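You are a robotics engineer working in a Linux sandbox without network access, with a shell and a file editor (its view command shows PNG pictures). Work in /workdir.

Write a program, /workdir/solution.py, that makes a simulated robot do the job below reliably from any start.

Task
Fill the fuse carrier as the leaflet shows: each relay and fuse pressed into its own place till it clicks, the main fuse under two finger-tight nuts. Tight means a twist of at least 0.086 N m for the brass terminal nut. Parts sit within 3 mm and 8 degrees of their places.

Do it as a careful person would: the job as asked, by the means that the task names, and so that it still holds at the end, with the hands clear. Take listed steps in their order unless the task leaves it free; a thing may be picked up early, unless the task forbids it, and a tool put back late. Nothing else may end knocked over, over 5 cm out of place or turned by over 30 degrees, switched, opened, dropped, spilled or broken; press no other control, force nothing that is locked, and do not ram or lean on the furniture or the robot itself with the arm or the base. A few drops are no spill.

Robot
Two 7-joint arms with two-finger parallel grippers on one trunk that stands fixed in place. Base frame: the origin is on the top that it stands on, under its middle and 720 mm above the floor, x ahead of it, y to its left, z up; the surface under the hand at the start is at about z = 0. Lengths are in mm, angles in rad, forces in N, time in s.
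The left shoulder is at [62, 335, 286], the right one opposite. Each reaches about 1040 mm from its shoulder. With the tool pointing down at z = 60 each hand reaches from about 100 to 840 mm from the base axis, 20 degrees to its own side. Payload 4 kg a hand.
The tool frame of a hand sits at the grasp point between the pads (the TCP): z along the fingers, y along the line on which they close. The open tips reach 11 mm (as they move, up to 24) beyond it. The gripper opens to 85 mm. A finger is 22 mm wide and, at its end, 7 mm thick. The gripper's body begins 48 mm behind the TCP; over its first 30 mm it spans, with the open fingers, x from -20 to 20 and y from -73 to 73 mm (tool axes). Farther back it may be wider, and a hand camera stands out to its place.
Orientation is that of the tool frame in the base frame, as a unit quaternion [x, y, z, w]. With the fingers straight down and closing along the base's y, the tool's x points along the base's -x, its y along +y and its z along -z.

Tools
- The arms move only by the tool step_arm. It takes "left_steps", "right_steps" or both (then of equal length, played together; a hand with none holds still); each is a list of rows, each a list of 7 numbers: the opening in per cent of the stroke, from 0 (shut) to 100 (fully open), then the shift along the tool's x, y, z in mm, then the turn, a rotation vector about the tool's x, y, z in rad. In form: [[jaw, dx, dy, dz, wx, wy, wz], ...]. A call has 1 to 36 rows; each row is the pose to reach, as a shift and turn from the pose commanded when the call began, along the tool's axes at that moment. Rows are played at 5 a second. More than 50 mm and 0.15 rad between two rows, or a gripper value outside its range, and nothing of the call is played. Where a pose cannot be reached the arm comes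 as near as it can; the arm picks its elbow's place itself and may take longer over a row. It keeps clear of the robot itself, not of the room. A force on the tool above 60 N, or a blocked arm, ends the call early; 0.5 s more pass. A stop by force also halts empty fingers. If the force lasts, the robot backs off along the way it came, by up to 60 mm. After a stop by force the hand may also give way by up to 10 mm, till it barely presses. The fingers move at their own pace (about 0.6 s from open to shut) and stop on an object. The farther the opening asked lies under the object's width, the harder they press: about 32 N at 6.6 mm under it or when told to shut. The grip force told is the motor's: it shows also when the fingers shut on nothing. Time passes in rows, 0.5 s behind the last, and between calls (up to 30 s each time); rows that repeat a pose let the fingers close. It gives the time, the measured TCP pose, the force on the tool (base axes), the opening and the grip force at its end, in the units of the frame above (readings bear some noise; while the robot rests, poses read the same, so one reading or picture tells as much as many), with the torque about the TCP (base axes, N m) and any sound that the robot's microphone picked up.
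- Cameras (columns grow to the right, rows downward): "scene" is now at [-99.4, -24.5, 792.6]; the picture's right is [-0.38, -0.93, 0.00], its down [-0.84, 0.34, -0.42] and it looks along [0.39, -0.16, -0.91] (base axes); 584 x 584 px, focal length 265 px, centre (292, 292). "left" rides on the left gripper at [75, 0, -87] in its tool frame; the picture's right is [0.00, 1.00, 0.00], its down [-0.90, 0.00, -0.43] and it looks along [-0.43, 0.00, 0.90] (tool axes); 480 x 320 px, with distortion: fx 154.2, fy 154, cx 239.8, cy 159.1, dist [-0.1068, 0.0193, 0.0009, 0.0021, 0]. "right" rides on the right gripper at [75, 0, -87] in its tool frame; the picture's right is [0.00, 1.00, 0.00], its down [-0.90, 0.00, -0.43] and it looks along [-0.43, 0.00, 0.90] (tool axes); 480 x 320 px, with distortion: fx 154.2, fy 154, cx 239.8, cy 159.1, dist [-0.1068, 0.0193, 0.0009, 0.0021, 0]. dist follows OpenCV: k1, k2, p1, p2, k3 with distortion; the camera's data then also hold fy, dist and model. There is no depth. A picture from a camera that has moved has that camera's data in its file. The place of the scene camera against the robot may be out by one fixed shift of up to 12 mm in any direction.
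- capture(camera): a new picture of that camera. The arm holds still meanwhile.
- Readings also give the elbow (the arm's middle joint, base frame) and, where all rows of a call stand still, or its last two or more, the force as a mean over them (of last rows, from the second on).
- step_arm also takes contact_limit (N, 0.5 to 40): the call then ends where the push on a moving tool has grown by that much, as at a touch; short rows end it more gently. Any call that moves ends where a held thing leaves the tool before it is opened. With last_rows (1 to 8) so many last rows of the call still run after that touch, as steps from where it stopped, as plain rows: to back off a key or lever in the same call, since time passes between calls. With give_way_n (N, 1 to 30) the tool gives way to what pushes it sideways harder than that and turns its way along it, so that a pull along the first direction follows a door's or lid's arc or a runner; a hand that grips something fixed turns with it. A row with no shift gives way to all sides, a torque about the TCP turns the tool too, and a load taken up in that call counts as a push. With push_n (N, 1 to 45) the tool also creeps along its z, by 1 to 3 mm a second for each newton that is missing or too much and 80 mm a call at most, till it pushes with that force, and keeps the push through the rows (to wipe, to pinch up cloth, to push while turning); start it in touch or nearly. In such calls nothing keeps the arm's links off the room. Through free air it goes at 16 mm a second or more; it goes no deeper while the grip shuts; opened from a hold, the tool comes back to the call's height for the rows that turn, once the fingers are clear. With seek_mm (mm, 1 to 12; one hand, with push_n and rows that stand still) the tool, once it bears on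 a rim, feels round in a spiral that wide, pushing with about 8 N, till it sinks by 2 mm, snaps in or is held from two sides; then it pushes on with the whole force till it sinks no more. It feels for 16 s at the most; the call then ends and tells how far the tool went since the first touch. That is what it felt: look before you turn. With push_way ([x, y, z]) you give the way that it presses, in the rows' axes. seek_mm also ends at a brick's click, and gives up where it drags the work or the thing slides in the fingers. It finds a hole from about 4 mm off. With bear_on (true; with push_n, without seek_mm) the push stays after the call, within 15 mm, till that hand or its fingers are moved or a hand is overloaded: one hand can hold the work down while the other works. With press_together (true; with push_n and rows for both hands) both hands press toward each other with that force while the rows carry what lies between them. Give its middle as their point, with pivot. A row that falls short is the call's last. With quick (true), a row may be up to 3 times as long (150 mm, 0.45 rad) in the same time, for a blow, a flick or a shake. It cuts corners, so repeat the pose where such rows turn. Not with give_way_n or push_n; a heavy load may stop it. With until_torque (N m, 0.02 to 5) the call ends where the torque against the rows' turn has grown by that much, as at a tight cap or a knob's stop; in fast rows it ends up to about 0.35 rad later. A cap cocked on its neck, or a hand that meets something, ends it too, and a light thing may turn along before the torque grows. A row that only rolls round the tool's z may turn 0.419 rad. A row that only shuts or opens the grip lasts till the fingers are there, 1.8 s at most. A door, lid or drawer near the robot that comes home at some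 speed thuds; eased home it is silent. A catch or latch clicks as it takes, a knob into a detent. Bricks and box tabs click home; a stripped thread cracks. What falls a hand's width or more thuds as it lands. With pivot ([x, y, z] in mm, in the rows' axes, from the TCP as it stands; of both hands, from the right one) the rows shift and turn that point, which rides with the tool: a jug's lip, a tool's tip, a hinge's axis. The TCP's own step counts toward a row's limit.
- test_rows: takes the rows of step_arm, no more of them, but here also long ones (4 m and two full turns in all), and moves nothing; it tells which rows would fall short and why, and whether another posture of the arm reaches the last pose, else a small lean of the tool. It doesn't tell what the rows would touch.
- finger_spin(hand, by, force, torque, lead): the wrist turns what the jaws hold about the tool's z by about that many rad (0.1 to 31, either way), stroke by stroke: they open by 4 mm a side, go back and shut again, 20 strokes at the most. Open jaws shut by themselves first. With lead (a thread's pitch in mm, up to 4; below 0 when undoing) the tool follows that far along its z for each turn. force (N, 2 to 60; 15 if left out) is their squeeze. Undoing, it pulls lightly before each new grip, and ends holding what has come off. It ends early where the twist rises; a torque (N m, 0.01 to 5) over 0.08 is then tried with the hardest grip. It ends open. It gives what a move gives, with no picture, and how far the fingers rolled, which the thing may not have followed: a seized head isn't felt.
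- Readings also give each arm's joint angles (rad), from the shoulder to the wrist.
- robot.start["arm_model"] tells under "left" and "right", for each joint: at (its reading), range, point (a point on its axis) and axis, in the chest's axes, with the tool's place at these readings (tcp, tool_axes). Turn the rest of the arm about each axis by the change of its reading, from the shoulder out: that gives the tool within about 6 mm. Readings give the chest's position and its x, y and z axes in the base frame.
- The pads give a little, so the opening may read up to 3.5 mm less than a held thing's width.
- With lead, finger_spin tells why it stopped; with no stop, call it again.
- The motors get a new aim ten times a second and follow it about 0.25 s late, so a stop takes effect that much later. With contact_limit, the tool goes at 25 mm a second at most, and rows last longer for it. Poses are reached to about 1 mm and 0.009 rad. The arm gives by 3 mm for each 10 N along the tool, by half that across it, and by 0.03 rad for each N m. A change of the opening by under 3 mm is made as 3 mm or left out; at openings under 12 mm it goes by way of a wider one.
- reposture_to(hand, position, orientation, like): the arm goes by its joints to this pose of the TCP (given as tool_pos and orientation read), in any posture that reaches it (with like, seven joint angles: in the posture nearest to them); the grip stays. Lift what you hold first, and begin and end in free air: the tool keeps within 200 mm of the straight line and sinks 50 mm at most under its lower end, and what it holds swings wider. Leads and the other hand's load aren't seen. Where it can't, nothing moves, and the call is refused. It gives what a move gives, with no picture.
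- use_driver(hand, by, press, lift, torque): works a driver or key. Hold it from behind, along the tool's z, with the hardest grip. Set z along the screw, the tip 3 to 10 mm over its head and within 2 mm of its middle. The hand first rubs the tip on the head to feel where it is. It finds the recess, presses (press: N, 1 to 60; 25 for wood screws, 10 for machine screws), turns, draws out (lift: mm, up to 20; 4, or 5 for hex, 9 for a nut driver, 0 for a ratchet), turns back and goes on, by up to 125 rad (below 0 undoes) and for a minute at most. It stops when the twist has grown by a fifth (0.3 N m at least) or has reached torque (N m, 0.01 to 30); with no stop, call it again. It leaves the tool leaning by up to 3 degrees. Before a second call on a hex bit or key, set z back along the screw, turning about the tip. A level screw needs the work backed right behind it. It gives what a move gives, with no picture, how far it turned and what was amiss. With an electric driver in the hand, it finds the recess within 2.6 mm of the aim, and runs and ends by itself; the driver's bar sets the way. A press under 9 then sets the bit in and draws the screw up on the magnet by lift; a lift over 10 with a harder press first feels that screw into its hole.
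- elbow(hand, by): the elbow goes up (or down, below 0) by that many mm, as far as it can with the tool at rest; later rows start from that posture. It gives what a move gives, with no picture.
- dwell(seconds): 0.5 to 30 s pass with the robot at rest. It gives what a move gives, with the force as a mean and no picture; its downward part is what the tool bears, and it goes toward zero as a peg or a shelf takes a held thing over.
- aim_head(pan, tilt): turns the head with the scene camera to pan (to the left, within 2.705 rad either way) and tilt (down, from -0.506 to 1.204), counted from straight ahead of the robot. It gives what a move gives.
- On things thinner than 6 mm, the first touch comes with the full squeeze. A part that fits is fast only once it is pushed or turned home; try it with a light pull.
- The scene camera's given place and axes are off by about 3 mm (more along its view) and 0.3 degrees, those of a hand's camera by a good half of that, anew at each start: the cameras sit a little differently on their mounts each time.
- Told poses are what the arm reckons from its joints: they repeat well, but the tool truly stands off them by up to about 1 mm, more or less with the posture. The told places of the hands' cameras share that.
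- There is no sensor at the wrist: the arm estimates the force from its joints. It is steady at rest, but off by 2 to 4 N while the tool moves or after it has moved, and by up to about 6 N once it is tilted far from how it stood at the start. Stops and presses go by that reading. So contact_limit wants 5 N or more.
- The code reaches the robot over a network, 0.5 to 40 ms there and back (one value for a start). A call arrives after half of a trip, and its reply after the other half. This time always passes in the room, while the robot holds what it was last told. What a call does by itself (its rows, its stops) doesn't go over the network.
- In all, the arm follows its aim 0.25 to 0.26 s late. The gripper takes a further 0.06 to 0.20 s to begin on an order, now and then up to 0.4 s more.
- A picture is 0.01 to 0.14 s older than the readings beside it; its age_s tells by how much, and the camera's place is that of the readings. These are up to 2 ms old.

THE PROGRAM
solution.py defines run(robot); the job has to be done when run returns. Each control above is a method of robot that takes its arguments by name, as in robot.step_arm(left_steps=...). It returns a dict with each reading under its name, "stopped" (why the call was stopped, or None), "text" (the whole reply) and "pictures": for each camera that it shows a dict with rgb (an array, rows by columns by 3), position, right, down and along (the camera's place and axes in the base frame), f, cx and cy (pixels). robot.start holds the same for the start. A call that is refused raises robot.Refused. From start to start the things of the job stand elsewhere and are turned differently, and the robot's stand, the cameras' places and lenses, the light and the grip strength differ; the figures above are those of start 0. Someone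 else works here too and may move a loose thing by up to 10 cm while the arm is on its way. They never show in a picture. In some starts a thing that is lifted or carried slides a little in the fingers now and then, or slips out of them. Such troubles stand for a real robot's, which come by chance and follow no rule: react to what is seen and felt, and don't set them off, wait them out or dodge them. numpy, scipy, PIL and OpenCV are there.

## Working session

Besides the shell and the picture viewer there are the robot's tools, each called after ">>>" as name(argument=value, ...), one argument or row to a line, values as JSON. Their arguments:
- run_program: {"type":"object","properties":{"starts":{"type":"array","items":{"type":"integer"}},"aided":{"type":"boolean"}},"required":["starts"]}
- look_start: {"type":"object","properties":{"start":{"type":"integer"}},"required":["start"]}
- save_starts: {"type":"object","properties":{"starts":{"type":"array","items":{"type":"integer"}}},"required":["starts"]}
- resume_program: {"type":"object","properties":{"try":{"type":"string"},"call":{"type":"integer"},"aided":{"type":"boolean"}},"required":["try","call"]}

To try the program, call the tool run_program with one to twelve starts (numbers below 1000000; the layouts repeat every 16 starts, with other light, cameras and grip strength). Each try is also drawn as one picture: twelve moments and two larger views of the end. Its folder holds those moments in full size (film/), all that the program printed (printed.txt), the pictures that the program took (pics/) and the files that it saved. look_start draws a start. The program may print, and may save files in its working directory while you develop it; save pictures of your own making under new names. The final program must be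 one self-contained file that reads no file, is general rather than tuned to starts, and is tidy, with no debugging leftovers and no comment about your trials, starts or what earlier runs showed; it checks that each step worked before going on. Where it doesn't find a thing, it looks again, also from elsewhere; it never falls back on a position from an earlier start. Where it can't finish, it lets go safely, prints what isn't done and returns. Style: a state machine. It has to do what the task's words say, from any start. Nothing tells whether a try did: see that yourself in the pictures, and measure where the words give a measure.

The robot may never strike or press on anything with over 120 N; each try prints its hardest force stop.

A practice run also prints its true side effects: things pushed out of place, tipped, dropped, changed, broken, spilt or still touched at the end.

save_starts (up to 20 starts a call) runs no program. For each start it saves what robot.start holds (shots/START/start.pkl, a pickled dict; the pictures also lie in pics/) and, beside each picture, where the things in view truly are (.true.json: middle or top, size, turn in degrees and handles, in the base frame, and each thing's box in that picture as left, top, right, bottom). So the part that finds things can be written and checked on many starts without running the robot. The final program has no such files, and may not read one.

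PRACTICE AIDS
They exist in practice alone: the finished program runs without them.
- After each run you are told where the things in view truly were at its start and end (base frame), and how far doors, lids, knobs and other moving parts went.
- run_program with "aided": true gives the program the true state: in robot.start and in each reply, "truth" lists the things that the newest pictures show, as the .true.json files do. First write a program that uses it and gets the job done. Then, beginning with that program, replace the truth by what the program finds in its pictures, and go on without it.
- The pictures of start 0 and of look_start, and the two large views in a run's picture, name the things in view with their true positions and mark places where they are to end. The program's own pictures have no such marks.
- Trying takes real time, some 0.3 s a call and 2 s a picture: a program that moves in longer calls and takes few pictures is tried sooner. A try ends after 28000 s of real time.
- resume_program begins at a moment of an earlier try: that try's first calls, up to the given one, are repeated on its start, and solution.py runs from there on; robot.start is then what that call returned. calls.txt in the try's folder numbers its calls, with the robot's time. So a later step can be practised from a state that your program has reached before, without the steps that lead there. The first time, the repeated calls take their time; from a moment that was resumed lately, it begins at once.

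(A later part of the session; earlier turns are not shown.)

```bash
cd /workdir; ls -la . src dev runs shots | head -120; wc -l src/* dev/*.py
```

```text
.:
total 48
drwxr-xr-x  9 agent agent  4096 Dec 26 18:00 .
drwxr-xr-x 22 root  root   4096 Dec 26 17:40 ..
drwxr-xr-x  2 agent agent  4096 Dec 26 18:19 dev
drwxr-xr-x  2 agent agent  4096 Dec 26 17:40 pics
drwxr-xr-x 10 agent agent  4096 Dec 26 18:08 runs
drwxr-xr-x 18 agent agent  4096 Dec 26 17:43 shots
-rw-r--r--  1 agent agent 10856 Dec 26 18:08 solution.py
drwxr-xr-x  2 agent agent  4096 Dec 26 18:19 src
drwxr-xr-x  3 agent agent  4096 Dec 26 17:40 start0
drwxr-xr-x  2 agent agent  4096 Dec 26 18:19 tmp

dev:
total 3680
drwxr-xr-x 2 agent agent    4096 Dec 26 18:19 .
drwxr-xr-x 9 agent agent    4096 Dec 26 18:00 ..
-rw-r--r-- 1 agent agent 3690609 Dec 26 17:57 Q.pkl
-rw-r--r-- 1 agent agent    2630 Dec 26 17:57 ba.py
-rw-r--r-- 1 agent agent    1797 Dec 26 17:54 base.py
-rw-r--r-- 1 agent agent     986 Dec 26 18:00 carriers.pkl
-rw-r--r-- 1 agent agent    3909 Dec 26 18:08 exp.py
-rw-r--r-- 1 agent agent    2808 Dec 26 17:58 geo.py
-rw-r--r-- 1 agent agent    1837 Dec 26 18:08 job1.py
-rw-r--r-- 1 agent agent     551 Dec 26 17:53 kin0.py
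-rw-r--r-- 1 agent agent     625 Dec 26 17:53 lay.py
-rw-r--r-- 1 agent agent     587 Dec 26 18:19 ld.py
-rw-r--r-- 1 agent agent     691 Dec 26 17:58 m2.py
-rw-r--r-- 1 agent agent    1679 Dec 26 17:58 m3.py
-rw-r--r-- 1 agent agent    1629 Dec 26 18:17 m4.py
-rw-r--r-- 1 agent agent     573 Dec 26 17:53 meas1.py
-rw-r--r-- 1 agent agent     437 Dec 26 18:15 sh.py
-rw-r--r-- 1 agent agent    1624 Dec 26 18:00 t1.py
-rw-r--r-- 1 agent agent     498 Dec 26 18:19 t2.py

runs:
total 40
drwxr-xr-x 10 agent agent 4096 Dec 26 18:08 .
drwxr-xr-x  9 agent agent 4096 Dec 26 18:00 ..
drwxr-xr-x  3 agent agent 4096 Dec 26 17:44 002_start1
drwxr-xr-x  4 agent agent 4096 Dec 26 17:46 003_start0
drwxr-xr-x  4 agent agent 4096 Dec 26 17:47 004_start0
drwxr-xr-x  4 agent agent 4096 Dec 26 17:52 005_start0
drwxr-xr-x  4 agent agent 4096 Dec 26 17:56 006_start0
drwxr-xr-x  4 agent agent 4096 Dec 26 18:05 007_start0
drwxr-xr-x  4 agent agent 4096 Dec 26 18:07 008_start0
drwxr-xr-x  4 agent agent 4096 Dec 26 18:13 009_start0

shots:
total 72
drwxr-xr-x 18 agent agent 4096 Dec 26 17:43 .
drwxr-xr-x  9 agent agent 4096 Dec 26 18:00 ..
drwxr-xr-x  3 agent agent 4096 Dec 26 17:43 0
drwxr-xr-x  3 agent agent 4096 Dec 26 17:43 1
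drwxr-xr-x  3 agent agent 4096 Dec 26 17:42 10
drwxr-xr-x  3 agent agent 4096 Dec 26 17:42 11
drwxr-xr-x  3 agent agent 4096 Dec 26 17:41 12
drwxr-xr-x  3 agent agent 4096 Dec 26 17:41 13
drwxr-xr-x  3 agent agent 4096 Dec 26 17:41 14
drwxr-xr-x  3 agent agent 4096 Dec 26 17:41 15
drwxr-xr-x  3 agent agent 4096 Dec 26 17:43 2
drwxr-xr-x  3 agent agent 4096 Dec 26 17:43 3
drwxr-xr-x  3 agent agent 4096 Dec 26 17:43 4
drwxr-xr-x  3 agent agent 4096 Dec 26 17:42 5
drwxr-xr-x  3 agent agent 4096 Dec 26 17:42 6
drwxr-xr-x  3 agent agent 4096 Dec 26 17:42 7
drwxr-xr-x  3 agent agent 4096 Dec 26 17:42 8
drwxr-xr-x  3 agent agent 4096 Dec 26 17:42 9

src:
total 32
drwxr-xr-x 2 agent agent 4096 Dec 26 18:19 .
drwxr-xr-x 9 agent agent 4096 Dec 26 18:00 ..
-rw-r--r-- 1 agent agent 1900 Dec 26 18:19 10_base.py
-rw-r--r-- 1 agent agent 6865 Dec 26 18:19 15_shapes.py
-rw-r--r-- 1 agent agent 3244 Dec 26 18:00 20_chain.py
-rw-r--r-- 1 agent agent 6895 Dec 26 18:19 30_view.py
   77 src/10_base.py
  131 src/15_shapes.py
   62 src/20_chain.py
  139 src/30_view.py
   49 dev/ba.py
   34 dev/base.py
   65 dev/exp.py
   51 dev/geo.py
   19 dev/job1.py
   11 dev/kin0.py
   11 dev/lay.py
    9 dev/ld.py
   11 dev/m2.py
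   27 dev/m3.py
   20 dev/m4.py
    9 dev/meas1.py
    7 dev/sh.py
   25 dev/t1.py
    6 dev/t2.py
  763 total
```

```bash
cd /workdir; cat src/10_base.py src/15_shapes.py
```

```text
"""Fills the fuse carrier as its leaflet shows.

Lengths are in mm, angles in rad, forces in N; poses are 4 x 4 matrices in the base frame.
"""
import functools
import itertools
import math

import cv2
import numpy as np
from scipy import ndimage
from scipy.optimize import least_squares
from scipy.spatial.transform import Rotation

HANDS = ("left", "right")
X, Y, Z = np.eye(3)


# ---------------------------------------------------------------- poses

def unit(v):
    v = np.asarray(v, float)
    return v / np.linalg.norm(v)


def turn(vector):
    return cv2.Rodrigues(np.array(vector, float))[0]


def turn_of(rotation):
    return Rotation.from_matrix(rotation).as_rotvec()


def pose(position=(0, 0, 0), rotation=np.eye(3)):
    matrix = np.eye(4)
    matrix[:3, :3], matrix[:3, 3] = rotation, position
    return matrix


def inverse(matrix):
    return pose(-matrix[:3, :3].T @ matrix[:3, 3], matrix[:3, :3].T)


def moved(matrix, shift):
    return pose(matrix[:3, 3] + shift, matrix[:3, :3])


def apply(matrix, points):
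    return np.asarray(points, float) @ matrix[:3, :3].T + matrix[:3, 3]


def apart(a, b):
    """Distance and angle between two poses."""
    cosine = (np.trace(a[:3, :3].T @ b[:3, :3]) - 1) / 2
    return np.linalg.norm(a[:3, 3] - b[:3, 3]), math.acos(min(1.0, max(-1.0, cosine)))


def between(a, b, share):
    step = turn(share * turn_of(a[:3, :3].T @ b[:3, :3]))
    return pose(a[:3, 3] + share * (b[:3, 3] - a[:3, 3]), a[:3, :3] @ step)


def wrap(angle):
    return (angle + math.pi) % (2 * math.pi) - math.pi


def spins(angles, axis):
    """Stack of rotations about the y (1) or z (2) axis."""
    c, s = np.cos(angles), np.sin(angles)
    out = np.zeros(np.shape(angles) + (3, 3))
    i, j = (axis + 1) % 3, (axis + 2) % 3
    out[..., axis, axis] = 1
    out[..., i, i] = out[..., j, j] = c
    out[..., j, i], out[..., i, j] = s, -s
    return out


# ---------------------------------------------------------------- shapes of the work and of the hand

class Solid:
    """An upright prism of one material, with its edges and the faces that meet in them."""

    def __init__(self, outline, low, high, material):
        outline = np.array(outline, float)
        count = len(outline)
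        bottom, top = np.c_[outline, np.full(count, low)], np.c_[outline, np.full(count, high)]
        self.material, self.corners = material, np.vstack([bottom, top])
        sides = [unit(np.cross(bottom[(i + 1) % count] - bottom[i], Z)) for i in range(count)]
        self.edges = []
        for i, side in enumerate(sides):
            j = (i + 1) % count
            self.edges.append((top[i], top[j], side, Z, True))
            if high > low:
                self.edges.append((bottom[i], bottom[j], side, -Z, True))
                self.edges.append((bottom[i], top[i], side, sides[i - 1], count == 4))


def block(x, y, half_x, half_y, low, high, material):
    corners = ((-1, -1), (1, -1), (1, 1), (-1, 1))
    return Solid([(x + i * half_x, y + j * half_y) for i, j in corners], low, high, material)


def disc(x, y, radius, low, high, material):
    angles = np.arange(12) * math.pi / 6
    return Solid(np.c_[x + radius * np.cos(angles), y + radius * np.sin(angles)], low, high, material)


class Kind:
    """A sort of part. Its frame sits in the middle of its outer box, turned as in the carrier."""

    def __init__(self, name, solids, marks, seat, entry, symmetry):
        self.name, self.solids, self.marks = name, solids, marks
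        self.seat = seat            # height of its middle over the carrier's top when it is home
        self.entry = entry          # how far it sinks from the rim of its place
        self.symmetry = symmetry    # how many turns about z look alike
        self.corners = np.vstack([solid.corners for solid in solids])
        self.low, self.high = solids[0].corners.min(axis=0), solids[0].corners.max(axis=0)
        self.size = np.ptp(self.corners, axis=0)


MAIN = Kind("main fuse",
            [block(0, 0, 12.7, 9.5, -6.5, 6.5, "body")]
            + [block(x, 0, 10.8, 8, -3.3, -1.8, "metal") for x in (-23.5, 23.5)],
            [disc(x, 0, 4.6, -1.8, -1.8, "hole") for x in (-25.4, 25.4)], 8.6, 16.2, 2)
NUT = Kind("nut", [disc(0, 0, 7.1, -3.5, 5.5, "body"), disc(0, 0, 8.5, -5.5, -3.5, "body")],
           [disc(0, 0, 4.2, 5.5, 5.5, "hole")], 12.6, 14.4, 12)
RELAY = Kind("relay",
             [block(0, 0, 14, 14, -7.5, 18.5, "body"), block(8, 0, 0.4, 3.15, -18.5, -7.5, "metal")]
             + [block(x, y, 3.15, 0.4, -18.5, -7.5, "metal") for x, y in ((0, 8.4), (0, -8.4), (-8.4, 0))],
             [block(-10.4, 0, 1.7, 11, 18.5, 18.5, "stripe")], 7.5, 11.0, 1)
CARTRIDGE = Kind("cartridge fuse", [block(0, 0, 6, 7, -13.5, 11.3, "body"), block(0, 0, 6, 7, 11.3, 13.5, "cap")],
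                 [], -1.0, 14.5, 2)
BLADE = Kind("blade fuse",
             [block(0, 0, 14.6, 4.5, -4.5, 17.1, "body")]
             + [block(x, 0, 4, 0.4, -17.1, -4.5, "metal") for x in (-8, 8)], [], 4.5, 12.6, 2)

# The leaflet's steps in their order: kind, colour and place (x ahead, y to the left) on the carrier.
LEAFLET = (
    [(MAIN, "red", 0, -107.5), (NUT, "brass", -25.4, -107.5), (NUT, "brass", 25.4, -107.5)]
    + [(RELAY, colour, 40, 76 - 45 * i) for i, colour in enumerate(("black", "grey", "black", "blue"))]
    + [(CARTRIDGE, colour, 45 - 45 * i, 119) for i, colour in enumerate(("pink", "green", "yellow"))]
    + [(BLADE, colour, -35, 81 - 23 * i)
       for i, colour in enumerate(("green", "yellow", "red", "orange", "yellow", "blue", "green"))])

# The carrier's frame lies in the middle of its top. Openings are x, y and their half sizes.
CARRIER_HEIGHT = 42.0
CARRIER_HALF = (68, 135)
OPENINGS = np.array(
    [(x, y, 7, 8) for kind, _, x, y in LEAFLET if kind is CARTRIDGE]
    + [(x + dx, y + dy, hx, hy) for kind, _, x, y in LEAFLET if kind is RELAY
       for dx, dy, hx, hy in ((0, 8.4, 4.4, 1.7), (0, -8.4, 4.4, 1.7), (8, 0, 1.7, 4.4), (-8.4, 0, 4.4, 1.7))]
    + [(x + dx, y, 5.3, 1.7) for kind, _, x, y in LEAFLET if kind is BLADE for dx in (-8, 8)])
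PLATE = block(0, 0, 68, 155, -42, -36, "plate")
HOUSING = block(0, 0, *CARRIER_HALF, -36, 0, "housing")
BOLTS = [disc(x, y, 6, -36, -31, "bolt") for x in (-58, 58) for y in (-145, 145)]
STUDS = [disc(x, y, radius, 0, high, "stud") for kind, _, x, y in LEAFLET if kind is NUT
         for radius, high in ((9, 5), (4, 21.5))]
CABLE = np.array([(64, 50, -12), (88, 44, -14), (108, 22, -20), (118, 0, -24), (120, -30, -24)], float)

RACK_HEIGHT = 24.0

CAMERA_MOUNT = pose((75, 0, -87.2), np.array([Y, (-0.9026, 0, -0.4305), (-0.4305, 0, 0.9026)]).T)
FULL_GAP = 85.0


def tip_reach(gap):
    """How far the finger tips stand beyond the TCP at an opening."""
    return math.sqrt(57.5 ** 2 - (gap / 2 - 5.7) ** 2) - 33


def hand_boxes(gap):
    """The gripper and its camera as boxes (low and high corner) in the tool frame."""
    tip, half = tip_reach(gap), gap / 2
    finger = [(11, half, half + 7.5, tip - 5, tip), (11, half, half + 12.5, tip - 31, tip - 5),
              (14, half, half + 22, tip - 38, tip - 31), (20, half, half + 35, tip - 48, tip - 38),
              (20, min(half, 10), min(half + 50, 76), -48, tip - 48), (20, 0, 75, -85, -48)]
    boxes = [((-x, min(s * a, s * b), low), (x, max(s * a, s * b), high))
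             for x, a, b, low, high in finger for s in (-1, 1)]
    boxes += [((-22, -45, -100), (22, 45, -85)), ((-41, -45, -145), (41, 45, -100)),
              ((-55, -19, -119), (-27, 19, -81)), ((40, -8, -125), (70, 8, -100)), ((68, -14, -114), (104, 14, -80))]
    return np.array(boxes, float)


@functools.lru_cache(maxsize=None)
def hand_points(gap, spacing):
    """Points on the faces of those boxes; they lie closest on the fingers."""
    points = []
    for low, high in hand_boxes(gap):
        step = spacing if high[2] > -15 else 2.5 * spacing
        axes = [np.linspace(a, b, math.ceil((b - a) / step) + 1) for a, b in zip(low, high)]
        grid = np.stack(np.meshgrid(*axes), axis=-1).reshape(-1, 3)
        points.append(grid[((grid == low) | (grid == high)).any(axis=1)])
    return np.vstack(points)


def distance_to_boxes(points, boxes):
    outside = np.maximum(boxes[:, 0] - points[:, None], points[:, None] - boxes[:, 1])
    return np.linalg.norm(np.maximum(outside, 0), axis=-1).min()


def distance_to_rods(points, rods):
    """Least distance of each point from rods given as rows of two ends and a radius."""
    start, span, radius = rods[..., :3], rods[..., 3:6] - rods[..., :3], rods[..., 6]
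    offset = points[..., None, :] - start
    share = np.clip((offset * span).sum(axis=-1) / np.maximum((span * span).sum(axis=-1), 1e-6), 0, 1)
    return (np.linalg.norm(offset - share[..., None] * span, axis=-1) - radius).min(axis=-1)
```

```bash
cd /workdir; cat src/20_chain.py src/30_view.py dev/ld.py
```

```text
# ---------------------------------------------------------------- arm kinematics

class Chain:
    """Closed-form kinematics of one arm; the first joint is the free parameter."""

    FIRST_JOINT = np.arange(-2.8, 2.81, 0.14)
    FLIP = np.diag([-1.0, -1.0, 1.0])

    def __init__(self, model, chest):
        points = np.array(model["point"] + [model["tcp"]], float)
        axes = np.array(model["axis"], float)
        for i, angle in enumerate(model["at"]):
            back = turn(-unit(axes[i]) * angle)
            points[i + 1:] = (points[i + 1:] - points[i]) @ back.T + points[i]
            axes[i + 1:] = axes[i + 1:] @ back.T
        self.sign = np.sign(axes.sum(axis=1))
        self.range = np.array(model["range"], float)
        self.shoulder = np.array([*points[0, :2], points[1, 2]]) + chest
        self.upper, self.fore, self.hand = np.diff(points[[1, 3, 5, 7], 2])
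        self.offsets = points[2, 1] - points[0, 1], points[5, 1] - points[2, 1]

    def forward(self, joints):
        """Elbows, wrists, tool positions and tool rotations for a stack of postures."""
        a = np.atleast_2d(joints) * self.sign
        r = spins(a[:, 0], 2) @ spins(a[:, 1], 1)
        elbow = self.shoulder + r[:, :, 1] * self.offsets[0]
        r = r @ spins(a[:, 2], 2)
        elbow = elbow + r @ [0, self.offsets[1], self.upper]
        r = r @ spins(a[:, 3], 1)
        wrist = elbow + r[:, :, 2] * self.fore
        r = r @ spins(a[:, 4], 2) @ spins(a[:, 5], 1) @ spins(a[:, 6], 2) @ self.FLIP
        return elbow, wrist, wrist + r[:, :, 2] * self.hand, r

    def postures(self, tool, first=FIRST_JOINT):
        """All postures within the joints' ranges that reach a tool pose."""
        a1 = np.tile(first * self.sign[0], 2)
        side = np.repeat([1.0, -1.0], len(first))
        u = (tool[:3, 3] - self.hand * tool[:3, 2] - self.shoulder) @ spins(a1, 2) - self.offsets[0] * Y
        c4 = ((u ** 2).sum(axis=1) - self.offsets[1] ** 2 - self.upper ** 2 - self.fore ** 2)
        c4 /= 2 * self.upper * self.fore
        a4 = np.arccos(np.clip(c4, -1, 1))
        vx, vy, vz = self.fore * np.sin(a4), self.offsets[1], self.upper + self.fore * np.cos(a4)
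        rest = vx ** 2 + vy ** 2 - u[:, 1] ** 2
        ok = (rest > 0) & (a4 > self.range[3, 0]) & (a4 < self.range[3, 1])
        if not ok.any():
            return np.zeros((0, 7))
        a1, a4, u, vx, vz, wx = a1[ok], a4[ok], u[ok], vx[ok], vz[ok], side[ok] * np.sqrt(rest[ok])
        a3 = np.arctan2(u[:, 1], wx) - np.arctan2(vy, vx)
        a2 = np.arctan2(u[:, 0], u[:, 2]) - np.arctan2(wx, vz)
        r = spins(a1, 2) @ spins(a2, 1) @ spins(a3, 2) @ spins(a4, 1)
        w = r.transpose(0, 2, 1) @ tool[:3, :3] @ self.FLIP
        a = np.c_[a1, a2, a3, a4, np.arctan2(w[:, 1, 2], w[:, 0, 2]),
                  np.arccos(np.clip(w[:, 2, 2], -1, 1)), np.arctan2(w[:, 2, 1], -w[:, 2, 0])]
        mirrored = a * [1, 1, 1, 1, 1, -1, 1] + [0, 0, 0, 0, math.pi, 0, math.pi]
        joints = wrap(np.vstack([a, mirrored]) * self.sign)
        return joints[self.slack(joints).min(axis=1) > 0]

    def slack(self, joints):
        """How far each joint is from its nearer end."""
        return np.minimum(joints - self.range[:, 0], self.range[:, 1] - joints)


# ---------------------------------------------------------------- pictures

class View:
    """One picture with the place of its camera."""

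    def __init__(self, picture, mount_error=np.eye(4)):
        axes = np.array([picture["right"], picture["down"], picture["along"]], float).T
        self.told = pose(picture["position"], Rotation.from_matrix(axes).as_matrix())
        self.camera = self.told @ mount_error
        self.rgb = picture["rgb"].astype(np.float32)
        self.focal = np.array([picture["f"], picture.get("fy", picture["f"])], float)
        self.centre = np.array([picture["cx"], picture["cy"]], float)
        self.distortion = np.array(picture.get("dist", np.zeros(5)), float)
        self.free = np.ones(self.rgb.shape[:2], np.uint8)

    @property
    def eye(self):
        return self.camera[:3, 3]

    def project(self, points, camera=None):
        camera = self.camera if camera is None else camera
        local = (np.asarray(points, float) - camera[:3, 3]) @ camera[:3, :3]
        depth = np.maximum(local[..., 2], 1e-3)
        x, y = np.clip(local[..., 0] / depth, -4, 4), np.clip(local[..., 1] / depth, -4, 4)
        k1, k2, p1, p2, k3 = self.distortion
        r2 = x * x + y * y
        gain = 1 + r2 * (k1 + r2 * (k2 + r2 * k3))
        return self.centre + self.focal * np.stack([x * gain + 2 * p1 * x * y + p2 * (r2 + 2 * x * x),
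                                                    y * gain + p1 * (r2 + 2 * y * y) + 2 * p2 * x * y], axis=-1)

    def hit(self, pixels, height):
        """Where the rays of pixels meet a level plane."""
        lens = np.array([[self.focal[0], 0, self.centre[0]], [0, self.focal[1], self.centre[1]], [0, 0, 1]])
        pixels = np.asarray(pixels, float)
        flat = cv2.undistortPointsIter(pixels.reshape(-1, 1, 2), lens, self.distortion, None, None, (3, 30, 1e-6))
        rays = np.c_[flat[:, 0], np.ones(len(flat))] @ self.camera[:3, :3].T
        points = self.eye + rays * ((height - self.eye[2]) / np.minimum(rays[:, 2:], -1e-3))
        return points.reshape(pixels.shape[:-1] + (3,))

    def scale(self, point):
        """Millimetres to a pixel at a point."""
        return np.linalg.norm(point - self.eye) / self.focal[0]

    def sample(self, image, points, smooth=cv2.INTER_LINEAR):
        """An image's values at a two-dimensional array of points in space."""
        pixels = self.project(points).astype(np.float32)
        return cv2.remap(image, pixels[..., 0], pixels[..., 1], smooth)

    def shows(self, points):
        """Which points lie in the picture and aren't hidden by the robot."""
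        return self.sample(self.free, np.reshape(points, (1, -1, 3)), cv2.INTER_NEAREST)[0] > 0

    def hide(self, corners):
        """Marks the outline of a convex thing as hiding what lies behind it."""
        corners = corners[(corners - self.eye) @ self.camera[:3, 2] > 8]
        if len(corners) > 2:
            outline = cv2.convexHull(np.clip(self.project(corners), -3000, 3000).round().astype(np.int32))
            cv2.fillConvexPoly(self.free, outline, 0)


def level_grid(frame, xs, ys):
    """Points of a frame's xy plane; rows go with x, columns with y."""
    x, y = np.meshgrid(xs, ys, indexing="ij")
    return apply(frame, np.stack([x, y, np.zeros_like(x)], axis=-1))


def soft_box(offsets, half, blur):
    return 0.5 * (np.tanh((offsets + half) / blur) - np.tanh((offsets - half) / blur))


def greenness(rgb):
    return (rgb[..., 1] - np.maximum(rgb[..., 0], rgb[..., 2])) / (rgb[..., 1] + 8)


def find_bench(view):
    """Outline of the green bench top as lowest and highest x and y."""
    xs, ys = np.arange(-300, 1000, 5.0), np.arange(-1200, 1200, 5.0)
    green = (greenness(view.sample(view.rgb, level_grid(pose(), xs, ys))) > 0.06).astype(np.uint8)
    green = cv2.morphologyEx(green, cv2.MORPH_OPEN, np.ones((9, 9), np.uint8))
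    rows, columns = np.nonzero(green)
    if len(rows) < 5000:
        return None
    return np.array([[xs[rows.min()], ys[columns.min()]], [xs[rows.max()], ys[columns.max()]]])


def find_carrier_roughly(view):
    """The carrier's frame from afar: a dark slab with rows of white labels on the green top."""
    step = 3.0
    x, y = np.arange(-90, 90.1, step), np.arange(-177, 177.1, step)
    slab = np.outer(soft_box(x, CARRIER_HALF[0] + 2, 3), soft_box(y, 148, 6)).astype(np.float32)
    labels = sum(np.outer(soft_box(x - at, 4, 3), soft_box(y - 10, 80, 4)) for at in (17, -59))
    labels = labels[8:-8, 16:-16].astype(np.float32)
    xs, ys = np.arange(0, 700, step), np.arange(-900, 900, step)
    best = (0.8, None)
    for yaw in np.radians(np.arange(-30, 31, 3)):
        frame = pose(Z * CARRIER_HEIGHT, turn(Z * yaw))
        flat = view.sample(view.rgb, level_grid(frame, xs, ys))
        bare = np.clip(1.5 - 12 * greenness(flat), 0, 1)
        score = cv2.matchTemplate(bare, slab, cv2.TM_CCOEFF_NORMED)
        score += cv2.matchTemplate(flat[8:-8, 16:-16, 2], labels, cv2.TM_CCOEFF_NORMED)
        i, j = np.unravel_index(score.argmax(), score.shape)
        if score[i, j] > best[0]:
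            best = (score[i, j], frame @ pose((xs[i] - x[0], ys[j] - y[0], 0)))
    return best[1]


def find_leaflet(view, bench, carrier):
    """The two ends of the leaflet's foot: the near edge of the big pale sheet behind the carrier."""
    step = 4.0
    xs, ys = np.arange(carrier[0, 3] + 90, bench[1, 0] - 20, step), np.arange(bench[0, 1] + 20, bench[1, 1] - 20, step)
    grid = level_grid(pose(Z * 5), xs, ys)
    sheet = (greenness(view.sample(view.rgb, grid)) < 0.05) & view.shows(grid).reshape(grid.shape[:2])
    sheet = cv2.morphologyEx(sheet.astype(np.uint8), cv2.MORPH_OPEN, np.ones((17, 41), np.uint8))
    columns = np.nonzero(sheet.any(axis=0))[0]
    if len(columns) < 70:
        return None
    inner = columns[8:-8]
    near = xs[sheet.argmax(axis=0)[inner]]
    slopes = np.linspace(-0.5, 0.5, 101)
    offsets = near - slopes[:, None] * ys[inner]
    middles = np.median(offsets, axis=1)
    best = np.abs(offsets - middles[:, None]).mean(axis=1).argmin()
    return np.array([(middles[best] + slopes[best] * y, y) for y in ys[columns[[0, -1]]]])


def find_rack(view, carrier):
    """The wooden block beside the carrier, as its four top corners."""
    xs, ys = np.arange(-250, 250, 2.0), np.arange(-500, 500, 2.0)
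    grid = level_grid(moved(carrier, Z * (RACK_HEIGHT - CARRIER_HEIGHT)), xs, ys)
    red, green, blue = view.sample(view.rgb, grid).transpose(2, 0, 1) + 1
    wood = (blue < 0.62 * red) & (green > 0.55 * red) & (green < 0.95 * red)
    wood = cv2.morphologyEx(wood.astype(np.uint8), cv2.MORPH_CLOSE, np.ones((3, 3), np.uint8))
    wood = cv2.morphologyEx(wood, cv2.MORPH_OPEN, np.ones((25, 25), np.uint8))
    if wood.sum() < 3400:
        return None
    box = cv2.minAreaRect(grid[wood > 0][:, :2].astype(np.float32))
    return np.c_[cv2.boxPoints(box), np.full(4, RACK_HEIGHT)]


import glob,pickle,time,json
def src(*pre): return ''.join(open(f).read() for f in sorted(glob.glob('/workdir/src/*.py')) if not pre or f.split('/')[-1][:2] in pre)
exec(compile(src(),'/workdir/tmp/all.py','exec')); open('/workdir/tmp/all.py','w').write(src())
np.set_printoptions(precision=1,suppress=True,linewidth=190)
def save(n,im): cv2.imwrite('/workdir/tmp/'+n+'.png',np.clip(im,0,255).astype(np.uint8)[:,:,::-1])
def grid(ims,n):
    ims=list(ims)
    while len(ims)%n: ims.append(np.zeros_like(ims[0]))
    return np.vstack([np.hstack(ims[i:i+n]) for i in range(0,len(ims),n)])
```

```bash
cd /workdir; cat dev/exp.py dev/job1.py dev/ba.py
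```

```text
import pickle,time
np.set_printoptions(precision=1,suppress=True,linewidth=200)
DOWN=np.diag([-1.,1.,-1.])
def tip_of(gap): return math.sqrt(57.5**2-(gap/2-5.7)**2)-33
class XArm:
    def __init__(s,W,h):
        s.W=W; s.h=h; st=W.r.start
        m=st['arm_model'] if 'arm_model' in st else pickle.load(open('/workdir/shots/0/start.pkl','rb'))['arm_model']
        s.ch=Chain(m[h],np.array(st['chest position'])); s.aim=s.at(); s.jaw=100 if s.gap()>80 else 0
    def at(s): l=s.W.last; return pose(l[s.h+'_tool_pos'],Rotation.from_quat(l[s.h+'_orientation']).as_matrix())
    def q(s): return np.array(s.W.last[s.h+'_joint angles'])
    def gap(s): return s.W.last[s.h+'_finger_gap']
    def rep(s,tag=''):
        l=s.W.last; a=s.at(); std=('clock','left_','right_','chest','head','right joints','left joints')
        extra=[x for x in l['text'].split('\n') if not x.startswith(std)]
        print(tag,s.h[0],a[:3,3],'e',a[:3,3]-s.aim[:3,3],'%.0fmr'%(1000*apart(a,s.aim)[1]),'F',np.array(l[s.h+'_wrist_force']),'gap',s.gap(),l[s.h+'_grasp_force'],*extra)
    def go(s,T=None,gap=None,pace=40,hold=2,tag=None,**kw):
        if gap is not None: s.jaw=min(100,gap/0.85)
        T=s.aim if T is None else T
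        d,a=apart(s.aim,T); n=max(1,math.ceil(max(d/pace,a/0.13))); inv=inverse(s.aim); rows=[]
        for k in range(1,n+1):
            D=inv@between(s.aim,T,k/n); rows.append([float(x) for x in (s.jaw,*D[:3,3],*turn_of(D[:3,:3]))])
        rows+=[rows[-1]]*hold
        s.W.last=s.W.r.step_arm(**{s.h+'_steps':rows},**kw); s.aim=T
        if tag is not None or s.W.last['stopped']: s.rep(tag or '')
        if s.W.last['stopped'] or 'push_n' in kw: s.aim=s.at()
        return s.W.last
    def best(s,T,*more):
        Q=s.ch.postures(T); 
        c=np.abs(Q-s.q()).sum(1)*0.15+np.maximum(0,0.6-s.ch.slack(Q)).sum(1)*5+np.maximum(0,650-s.ch.forward(Q)[0][:,2])/100
        return Q[c.argmin()]
    def repo(s,T,low=None,tag=None):
        q=s.best(low if low is not None else T)
        Q=s.ch.postures(T); q=Q[np.abs(Q-q).sum(1).argmin()]
        path=np.linspace(s.q(),q,41); _,_,p,r=s.ch.forward(path); i=0
        print('  repo',s.h,'dq %.1f'%np.abs(q-s.q()).max(),'minz %.0f maxx %.0f'%(p[:,2].min(),p[:,0].max()),end=' ')
        while i<40:
            for j in range(40,i,-1):
                seg=p[i:j+1]; line=np.linspace(p[i],p[j],j-i+1)
                if np.linalg.norm(seg-line,axis=1).max()<150 and seg[:,2].min()>min(p[i,2],p[j,2])-30: break
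            G=T if j==40 else pose(p[j],r[j]); t=time.time()
            s.W.last=s.W.r.reposture_to(hand=s.h,position=G[:3,3].tolist(),orientation=Rotation.from_matrix(G[:3,:3]).as_quat().tolist(),like=path[j].tolist()); i=j
            print(j,'%.1fs'%(time.time()-t),end=' ')
        s.aim=T; print()
        if tag is not None: s.rep(tag); print('   q err',np.round(s.q()-q,2).tolist())
    def snap(s):
        r=s.W.r.capture(camera=s.h); s.W.shots.append((r,s.W.last)); pickle.dump(s.W.shots,open('shots.pkl','wb')); return r
class XW:
    def __init__(s,r): s.r=r; s.last=r.start; s.shots=[]; s.L=XArm(s,'left'); s.R=XArm(s,'right')
    def truth(s,name,r=None):
        t=(r or s.last).get('truth'); t=t['things'] if isinstance(t,dict) else t
        return [(x['centre'],x['yaw'],x['tilt']) for x in t if x['name'].startswith(name)]
def tool(tip,yaw,lean=0,gap=20):
    """yaw 0: closing along y, camera toward -x. lean>0: camera side up."""
    R=turn(Z*yaw)@turn(Y*lean)@DOWN
    return pose(np.array(tip,float)-R[:,2]*tip_of(gap),R)
def grasp(a,c,tip,width):
    a=np.array(a,float); c=np.array(c,float)
    return pose(np.array(tip,float)-a*tip_of(width),np.array([np.cross(c,a),c,a]).T)
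def lie(c,d,up):
    z=-np.array([np.cos(np.radians(d)),np.sin(np.radians(d)),0])
    if up=='-y': y=-Z; x=np.cross(y,z)
    if up=='x': x=Z; y=np.cross(z,x)
    return pose(c,np.array([x,y,z]).T)
def back(T,d): return moved(T,-T[:3,2]*d)
def run(robot):
    W=XW(robot); L,R=W.L,W.R; C=np.array([272.8,-173.5,0]); rad=math.radians
    def job(name,A,B,P,GA,wa,GB,wb,H,goal,deep):
        t0=time.time(); print('==',name)
        T=P@GA
        A.go(moved(A.aim,Z*max(0,250-A.aim[2,3])));B.go(moved(B.aim,Z*max(0,250-B.aim[2,3])))
        B.repo(pose([380,330 if B is L else -400,300],DOWN)); 
        A.repo(moved(T,Z*150),T); A.go(T,gap=wa+16); A.go(gap=0,tag='grip'); A.go(moved(T,Z*170)); 
        A.repo(H@GA,tag='H'); print(W.truth(name,A.snap()))
        T=H@GB; B.repo(back(T,90),T); B.go(back(T,30),gap=wb+12); B.snap(); B.go(T,contact_limit=10,tag='B in'); B.snap(); A.snap()
        B.go(gap=0,tag='B grip'); A.rep(); A.go(gap=wa+16); B.rep('free'); A.go(back(A.aim,60),tag='A out');print(W.truth(name,A.snap())); B.snap()
        A.go(moved(back(A.aim,60),Z*60)); A.repo(pose([380,330 if A is L else -400,300],DOWN))
        T=goal@GB; B.repo(moved(T,Z*130),T); B.go(moved(T,Z*(deep+4)),tag='over'); print(W.truth(name,B.snap()))
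        B.go(moved(T,-Z*3),contact_limit=6,pace=2,tag='touch'); print(W.truth(name,B.snap()))
        W.last=robot.step_arm(**{B.h+'_steps':[[0,0,0,0,0,0,0]]*10},push_n=30,seek_mm=4); B.rep('seek'); B.aim=B.at(); print(W.truth(name,B.snap()))
        B.go(gap=wb+8); B.go(moved(B.aim,Z*60)); print(W.truth(name,B.snap()),time.time()-t0)
    job('blue relay',L,R,lie([362,165,14],109,'-y'),grasp(Y,-X,[0,8,0],28),28,grasp(-Z,-Y,[0,0,-2.5],28),28,pose([380,-20,220],turn(Z*math.pi)),pose(C+[40,-59,42+6.5]),12)
    job('green cart',L,R,lie([280,138,6],-93,'x'),grasp(-X,Y,[-4.5,0,-13],14),14,grasp(-Z,X,[0,0,1.5],12),12,pose([380,-20,220],turn(Z*math.pi/2)),pose(C+[0,119,42+1.5]),12)
    job('orange',R,L,lie([353,-427,4.5],191,'-y'),grasp(Y,X,[0,3,4],29),29,grasp(-Z,Y,[0,0,-0.5],9),9,pose([380,20,220]),pose(C+[-35,12,42+4.5]),12.7)
from geo import *
from scipy.optimize import least_squares
from scipy.spatial.transform import Rotation as Rot
from scipy.special import erf
np.set_printoptions(precision=2,suppress=True,linewidth=170)
S=pickle.load(open('../runs/006_start0/shots.pkl','rb'))
P=[list(s[0]['pictures'].values())[0] for s in S]
P=[P[i] for i in (0,1,2,3,4,5,6,9)]
F=[]
for x in (45,0,-45): F.append((x,119,7,8))
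for k in range(4):
    y=76-45*k
    F+=[(40,y+8.4,4.4,1.7),(40,y-8.4,4.4,1.7),(48,y,1.7,4.4),(31.5,y,4.4,1.7)]
for k in range(7): F+=[(-27,81-23*k,5.3,1.7),(-43,81-23*k,5.3,1.7)]
F=np.array(F,float)
def box(t,h,s=0.8): return 0.5*(erf((t+h)/s/1.414)-erf((t-h)/s/1.414))
def meas(p,c,f,rng=3.5):
    res=0.25; hx,hy=f[2]+2.2,f[3]+2.2
    a=np.arange(-round(hx/res),round(hx/res)+1)*res; b=np.arange(-round(hy/res),round(hy/res)+1)*res
    T=(1-box(a,f[2])[:,None]*box(b,f[3])[None]).astype(np.float32)
    n=int(rng/res)
    im=ortho(p,[c[0]+a[0]-n*res,c[1]+b[0]-n*res,c[2]],[0,1,0],[1,0,0],len(b)+2*n,len(a)+2*n,res).astype(np.float32).mean(2)
    m=cv2.matchTemplate(im,T,cv2.TM_CCOEFF_NORMED); i,j=np.unravel_index(m.argmax(),m.shape)
    if not(0<i<2*n and 0<j<2*n) or m[i,j]<0.85: return None
    di=0.5*(m[i-1,j]-m[i+1,j])/(m[i-1,j]-2*m[i,j]+m[i+1,j]); dj=0.5*(m[i,j-1]-m[i,j+1])/(m[i,j-1]-2*m[i,j]+m[i,j+1])
    return proj(p,np.array([c[0]+(i+di-n)*res,c[1]+(j+dj-n)*res,c[2]]))
obs=[]
for v,p in enumerate(P):
    for k,f in enumerate(F):
        uv=meas(p,[271.3+f[0],-176.5+f[1],43],f)
        if uv is not None: obs.append((v,k,*uv))
obs=np.array(obs); print(np.bincount(obs[:,0].astype(int)))
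def adj(p,m,d):
    q=dict(p); R=RC(p); q['position']=np.array(p['position'])+R.T@m[:3]+d[:3]
    R2=Rot.from_rotvec(m[3:6]/1000).as_matrix()@R@Rot.from_rotvec(d[3:]/1000).as_matrix()
    q['right'],q['down'],q['along']=R2; q['cx']=p['cx']+m[6]; q['cy']=p['cy']+m[7]; return q
n=len(F)
def res(x):
    X=np.c_[F[:,:2]+[271.3,-176.5]+x[:2*n].reshape(-1,2),np.full(n,43+x[2*n])]; m=x[2*n+1:2*n+9]; D=x[2*n+9:].reshape(-1,6)
    r=[]
    for v,p in enumerate(P):
        o=obs[obs[:,0]==v]; r.append((proj(adj(p,m,D[v]),X[o[:,1].astype(int)])-o[:,2:]).ravel()/0.12)
    r.append(m/[1.2,1.2,2,3,3,3,0.5,0.5]); r.append((D/[.3,.3,.3,1,1,1]).ravel())
    return np.concatenate(r)
s=least_squares(res,np.zeros(2*n+9+6*len(P)),loss='soft_l1'); x=s.x
print('rms',np.sqrt(np.mean(s.fun[:2*len(obs)]**2))*0.12,'z',43+x[2*n],'mount',x[2*n+1:2*n+9]); print(x[2*n+9:].reshape(-1,6))
print((F[:,:2]+x[:2*n].reshape(-1,2)).T)
Q=[adj(p,x[2*n+1:2*n+9],d) for p,d in zip(P,x[2*n+9:].reshape(-1,6))]
pickle.dump((Q,x[2*n+1:2*n+9]),open('Q.pkl','wb'))
```

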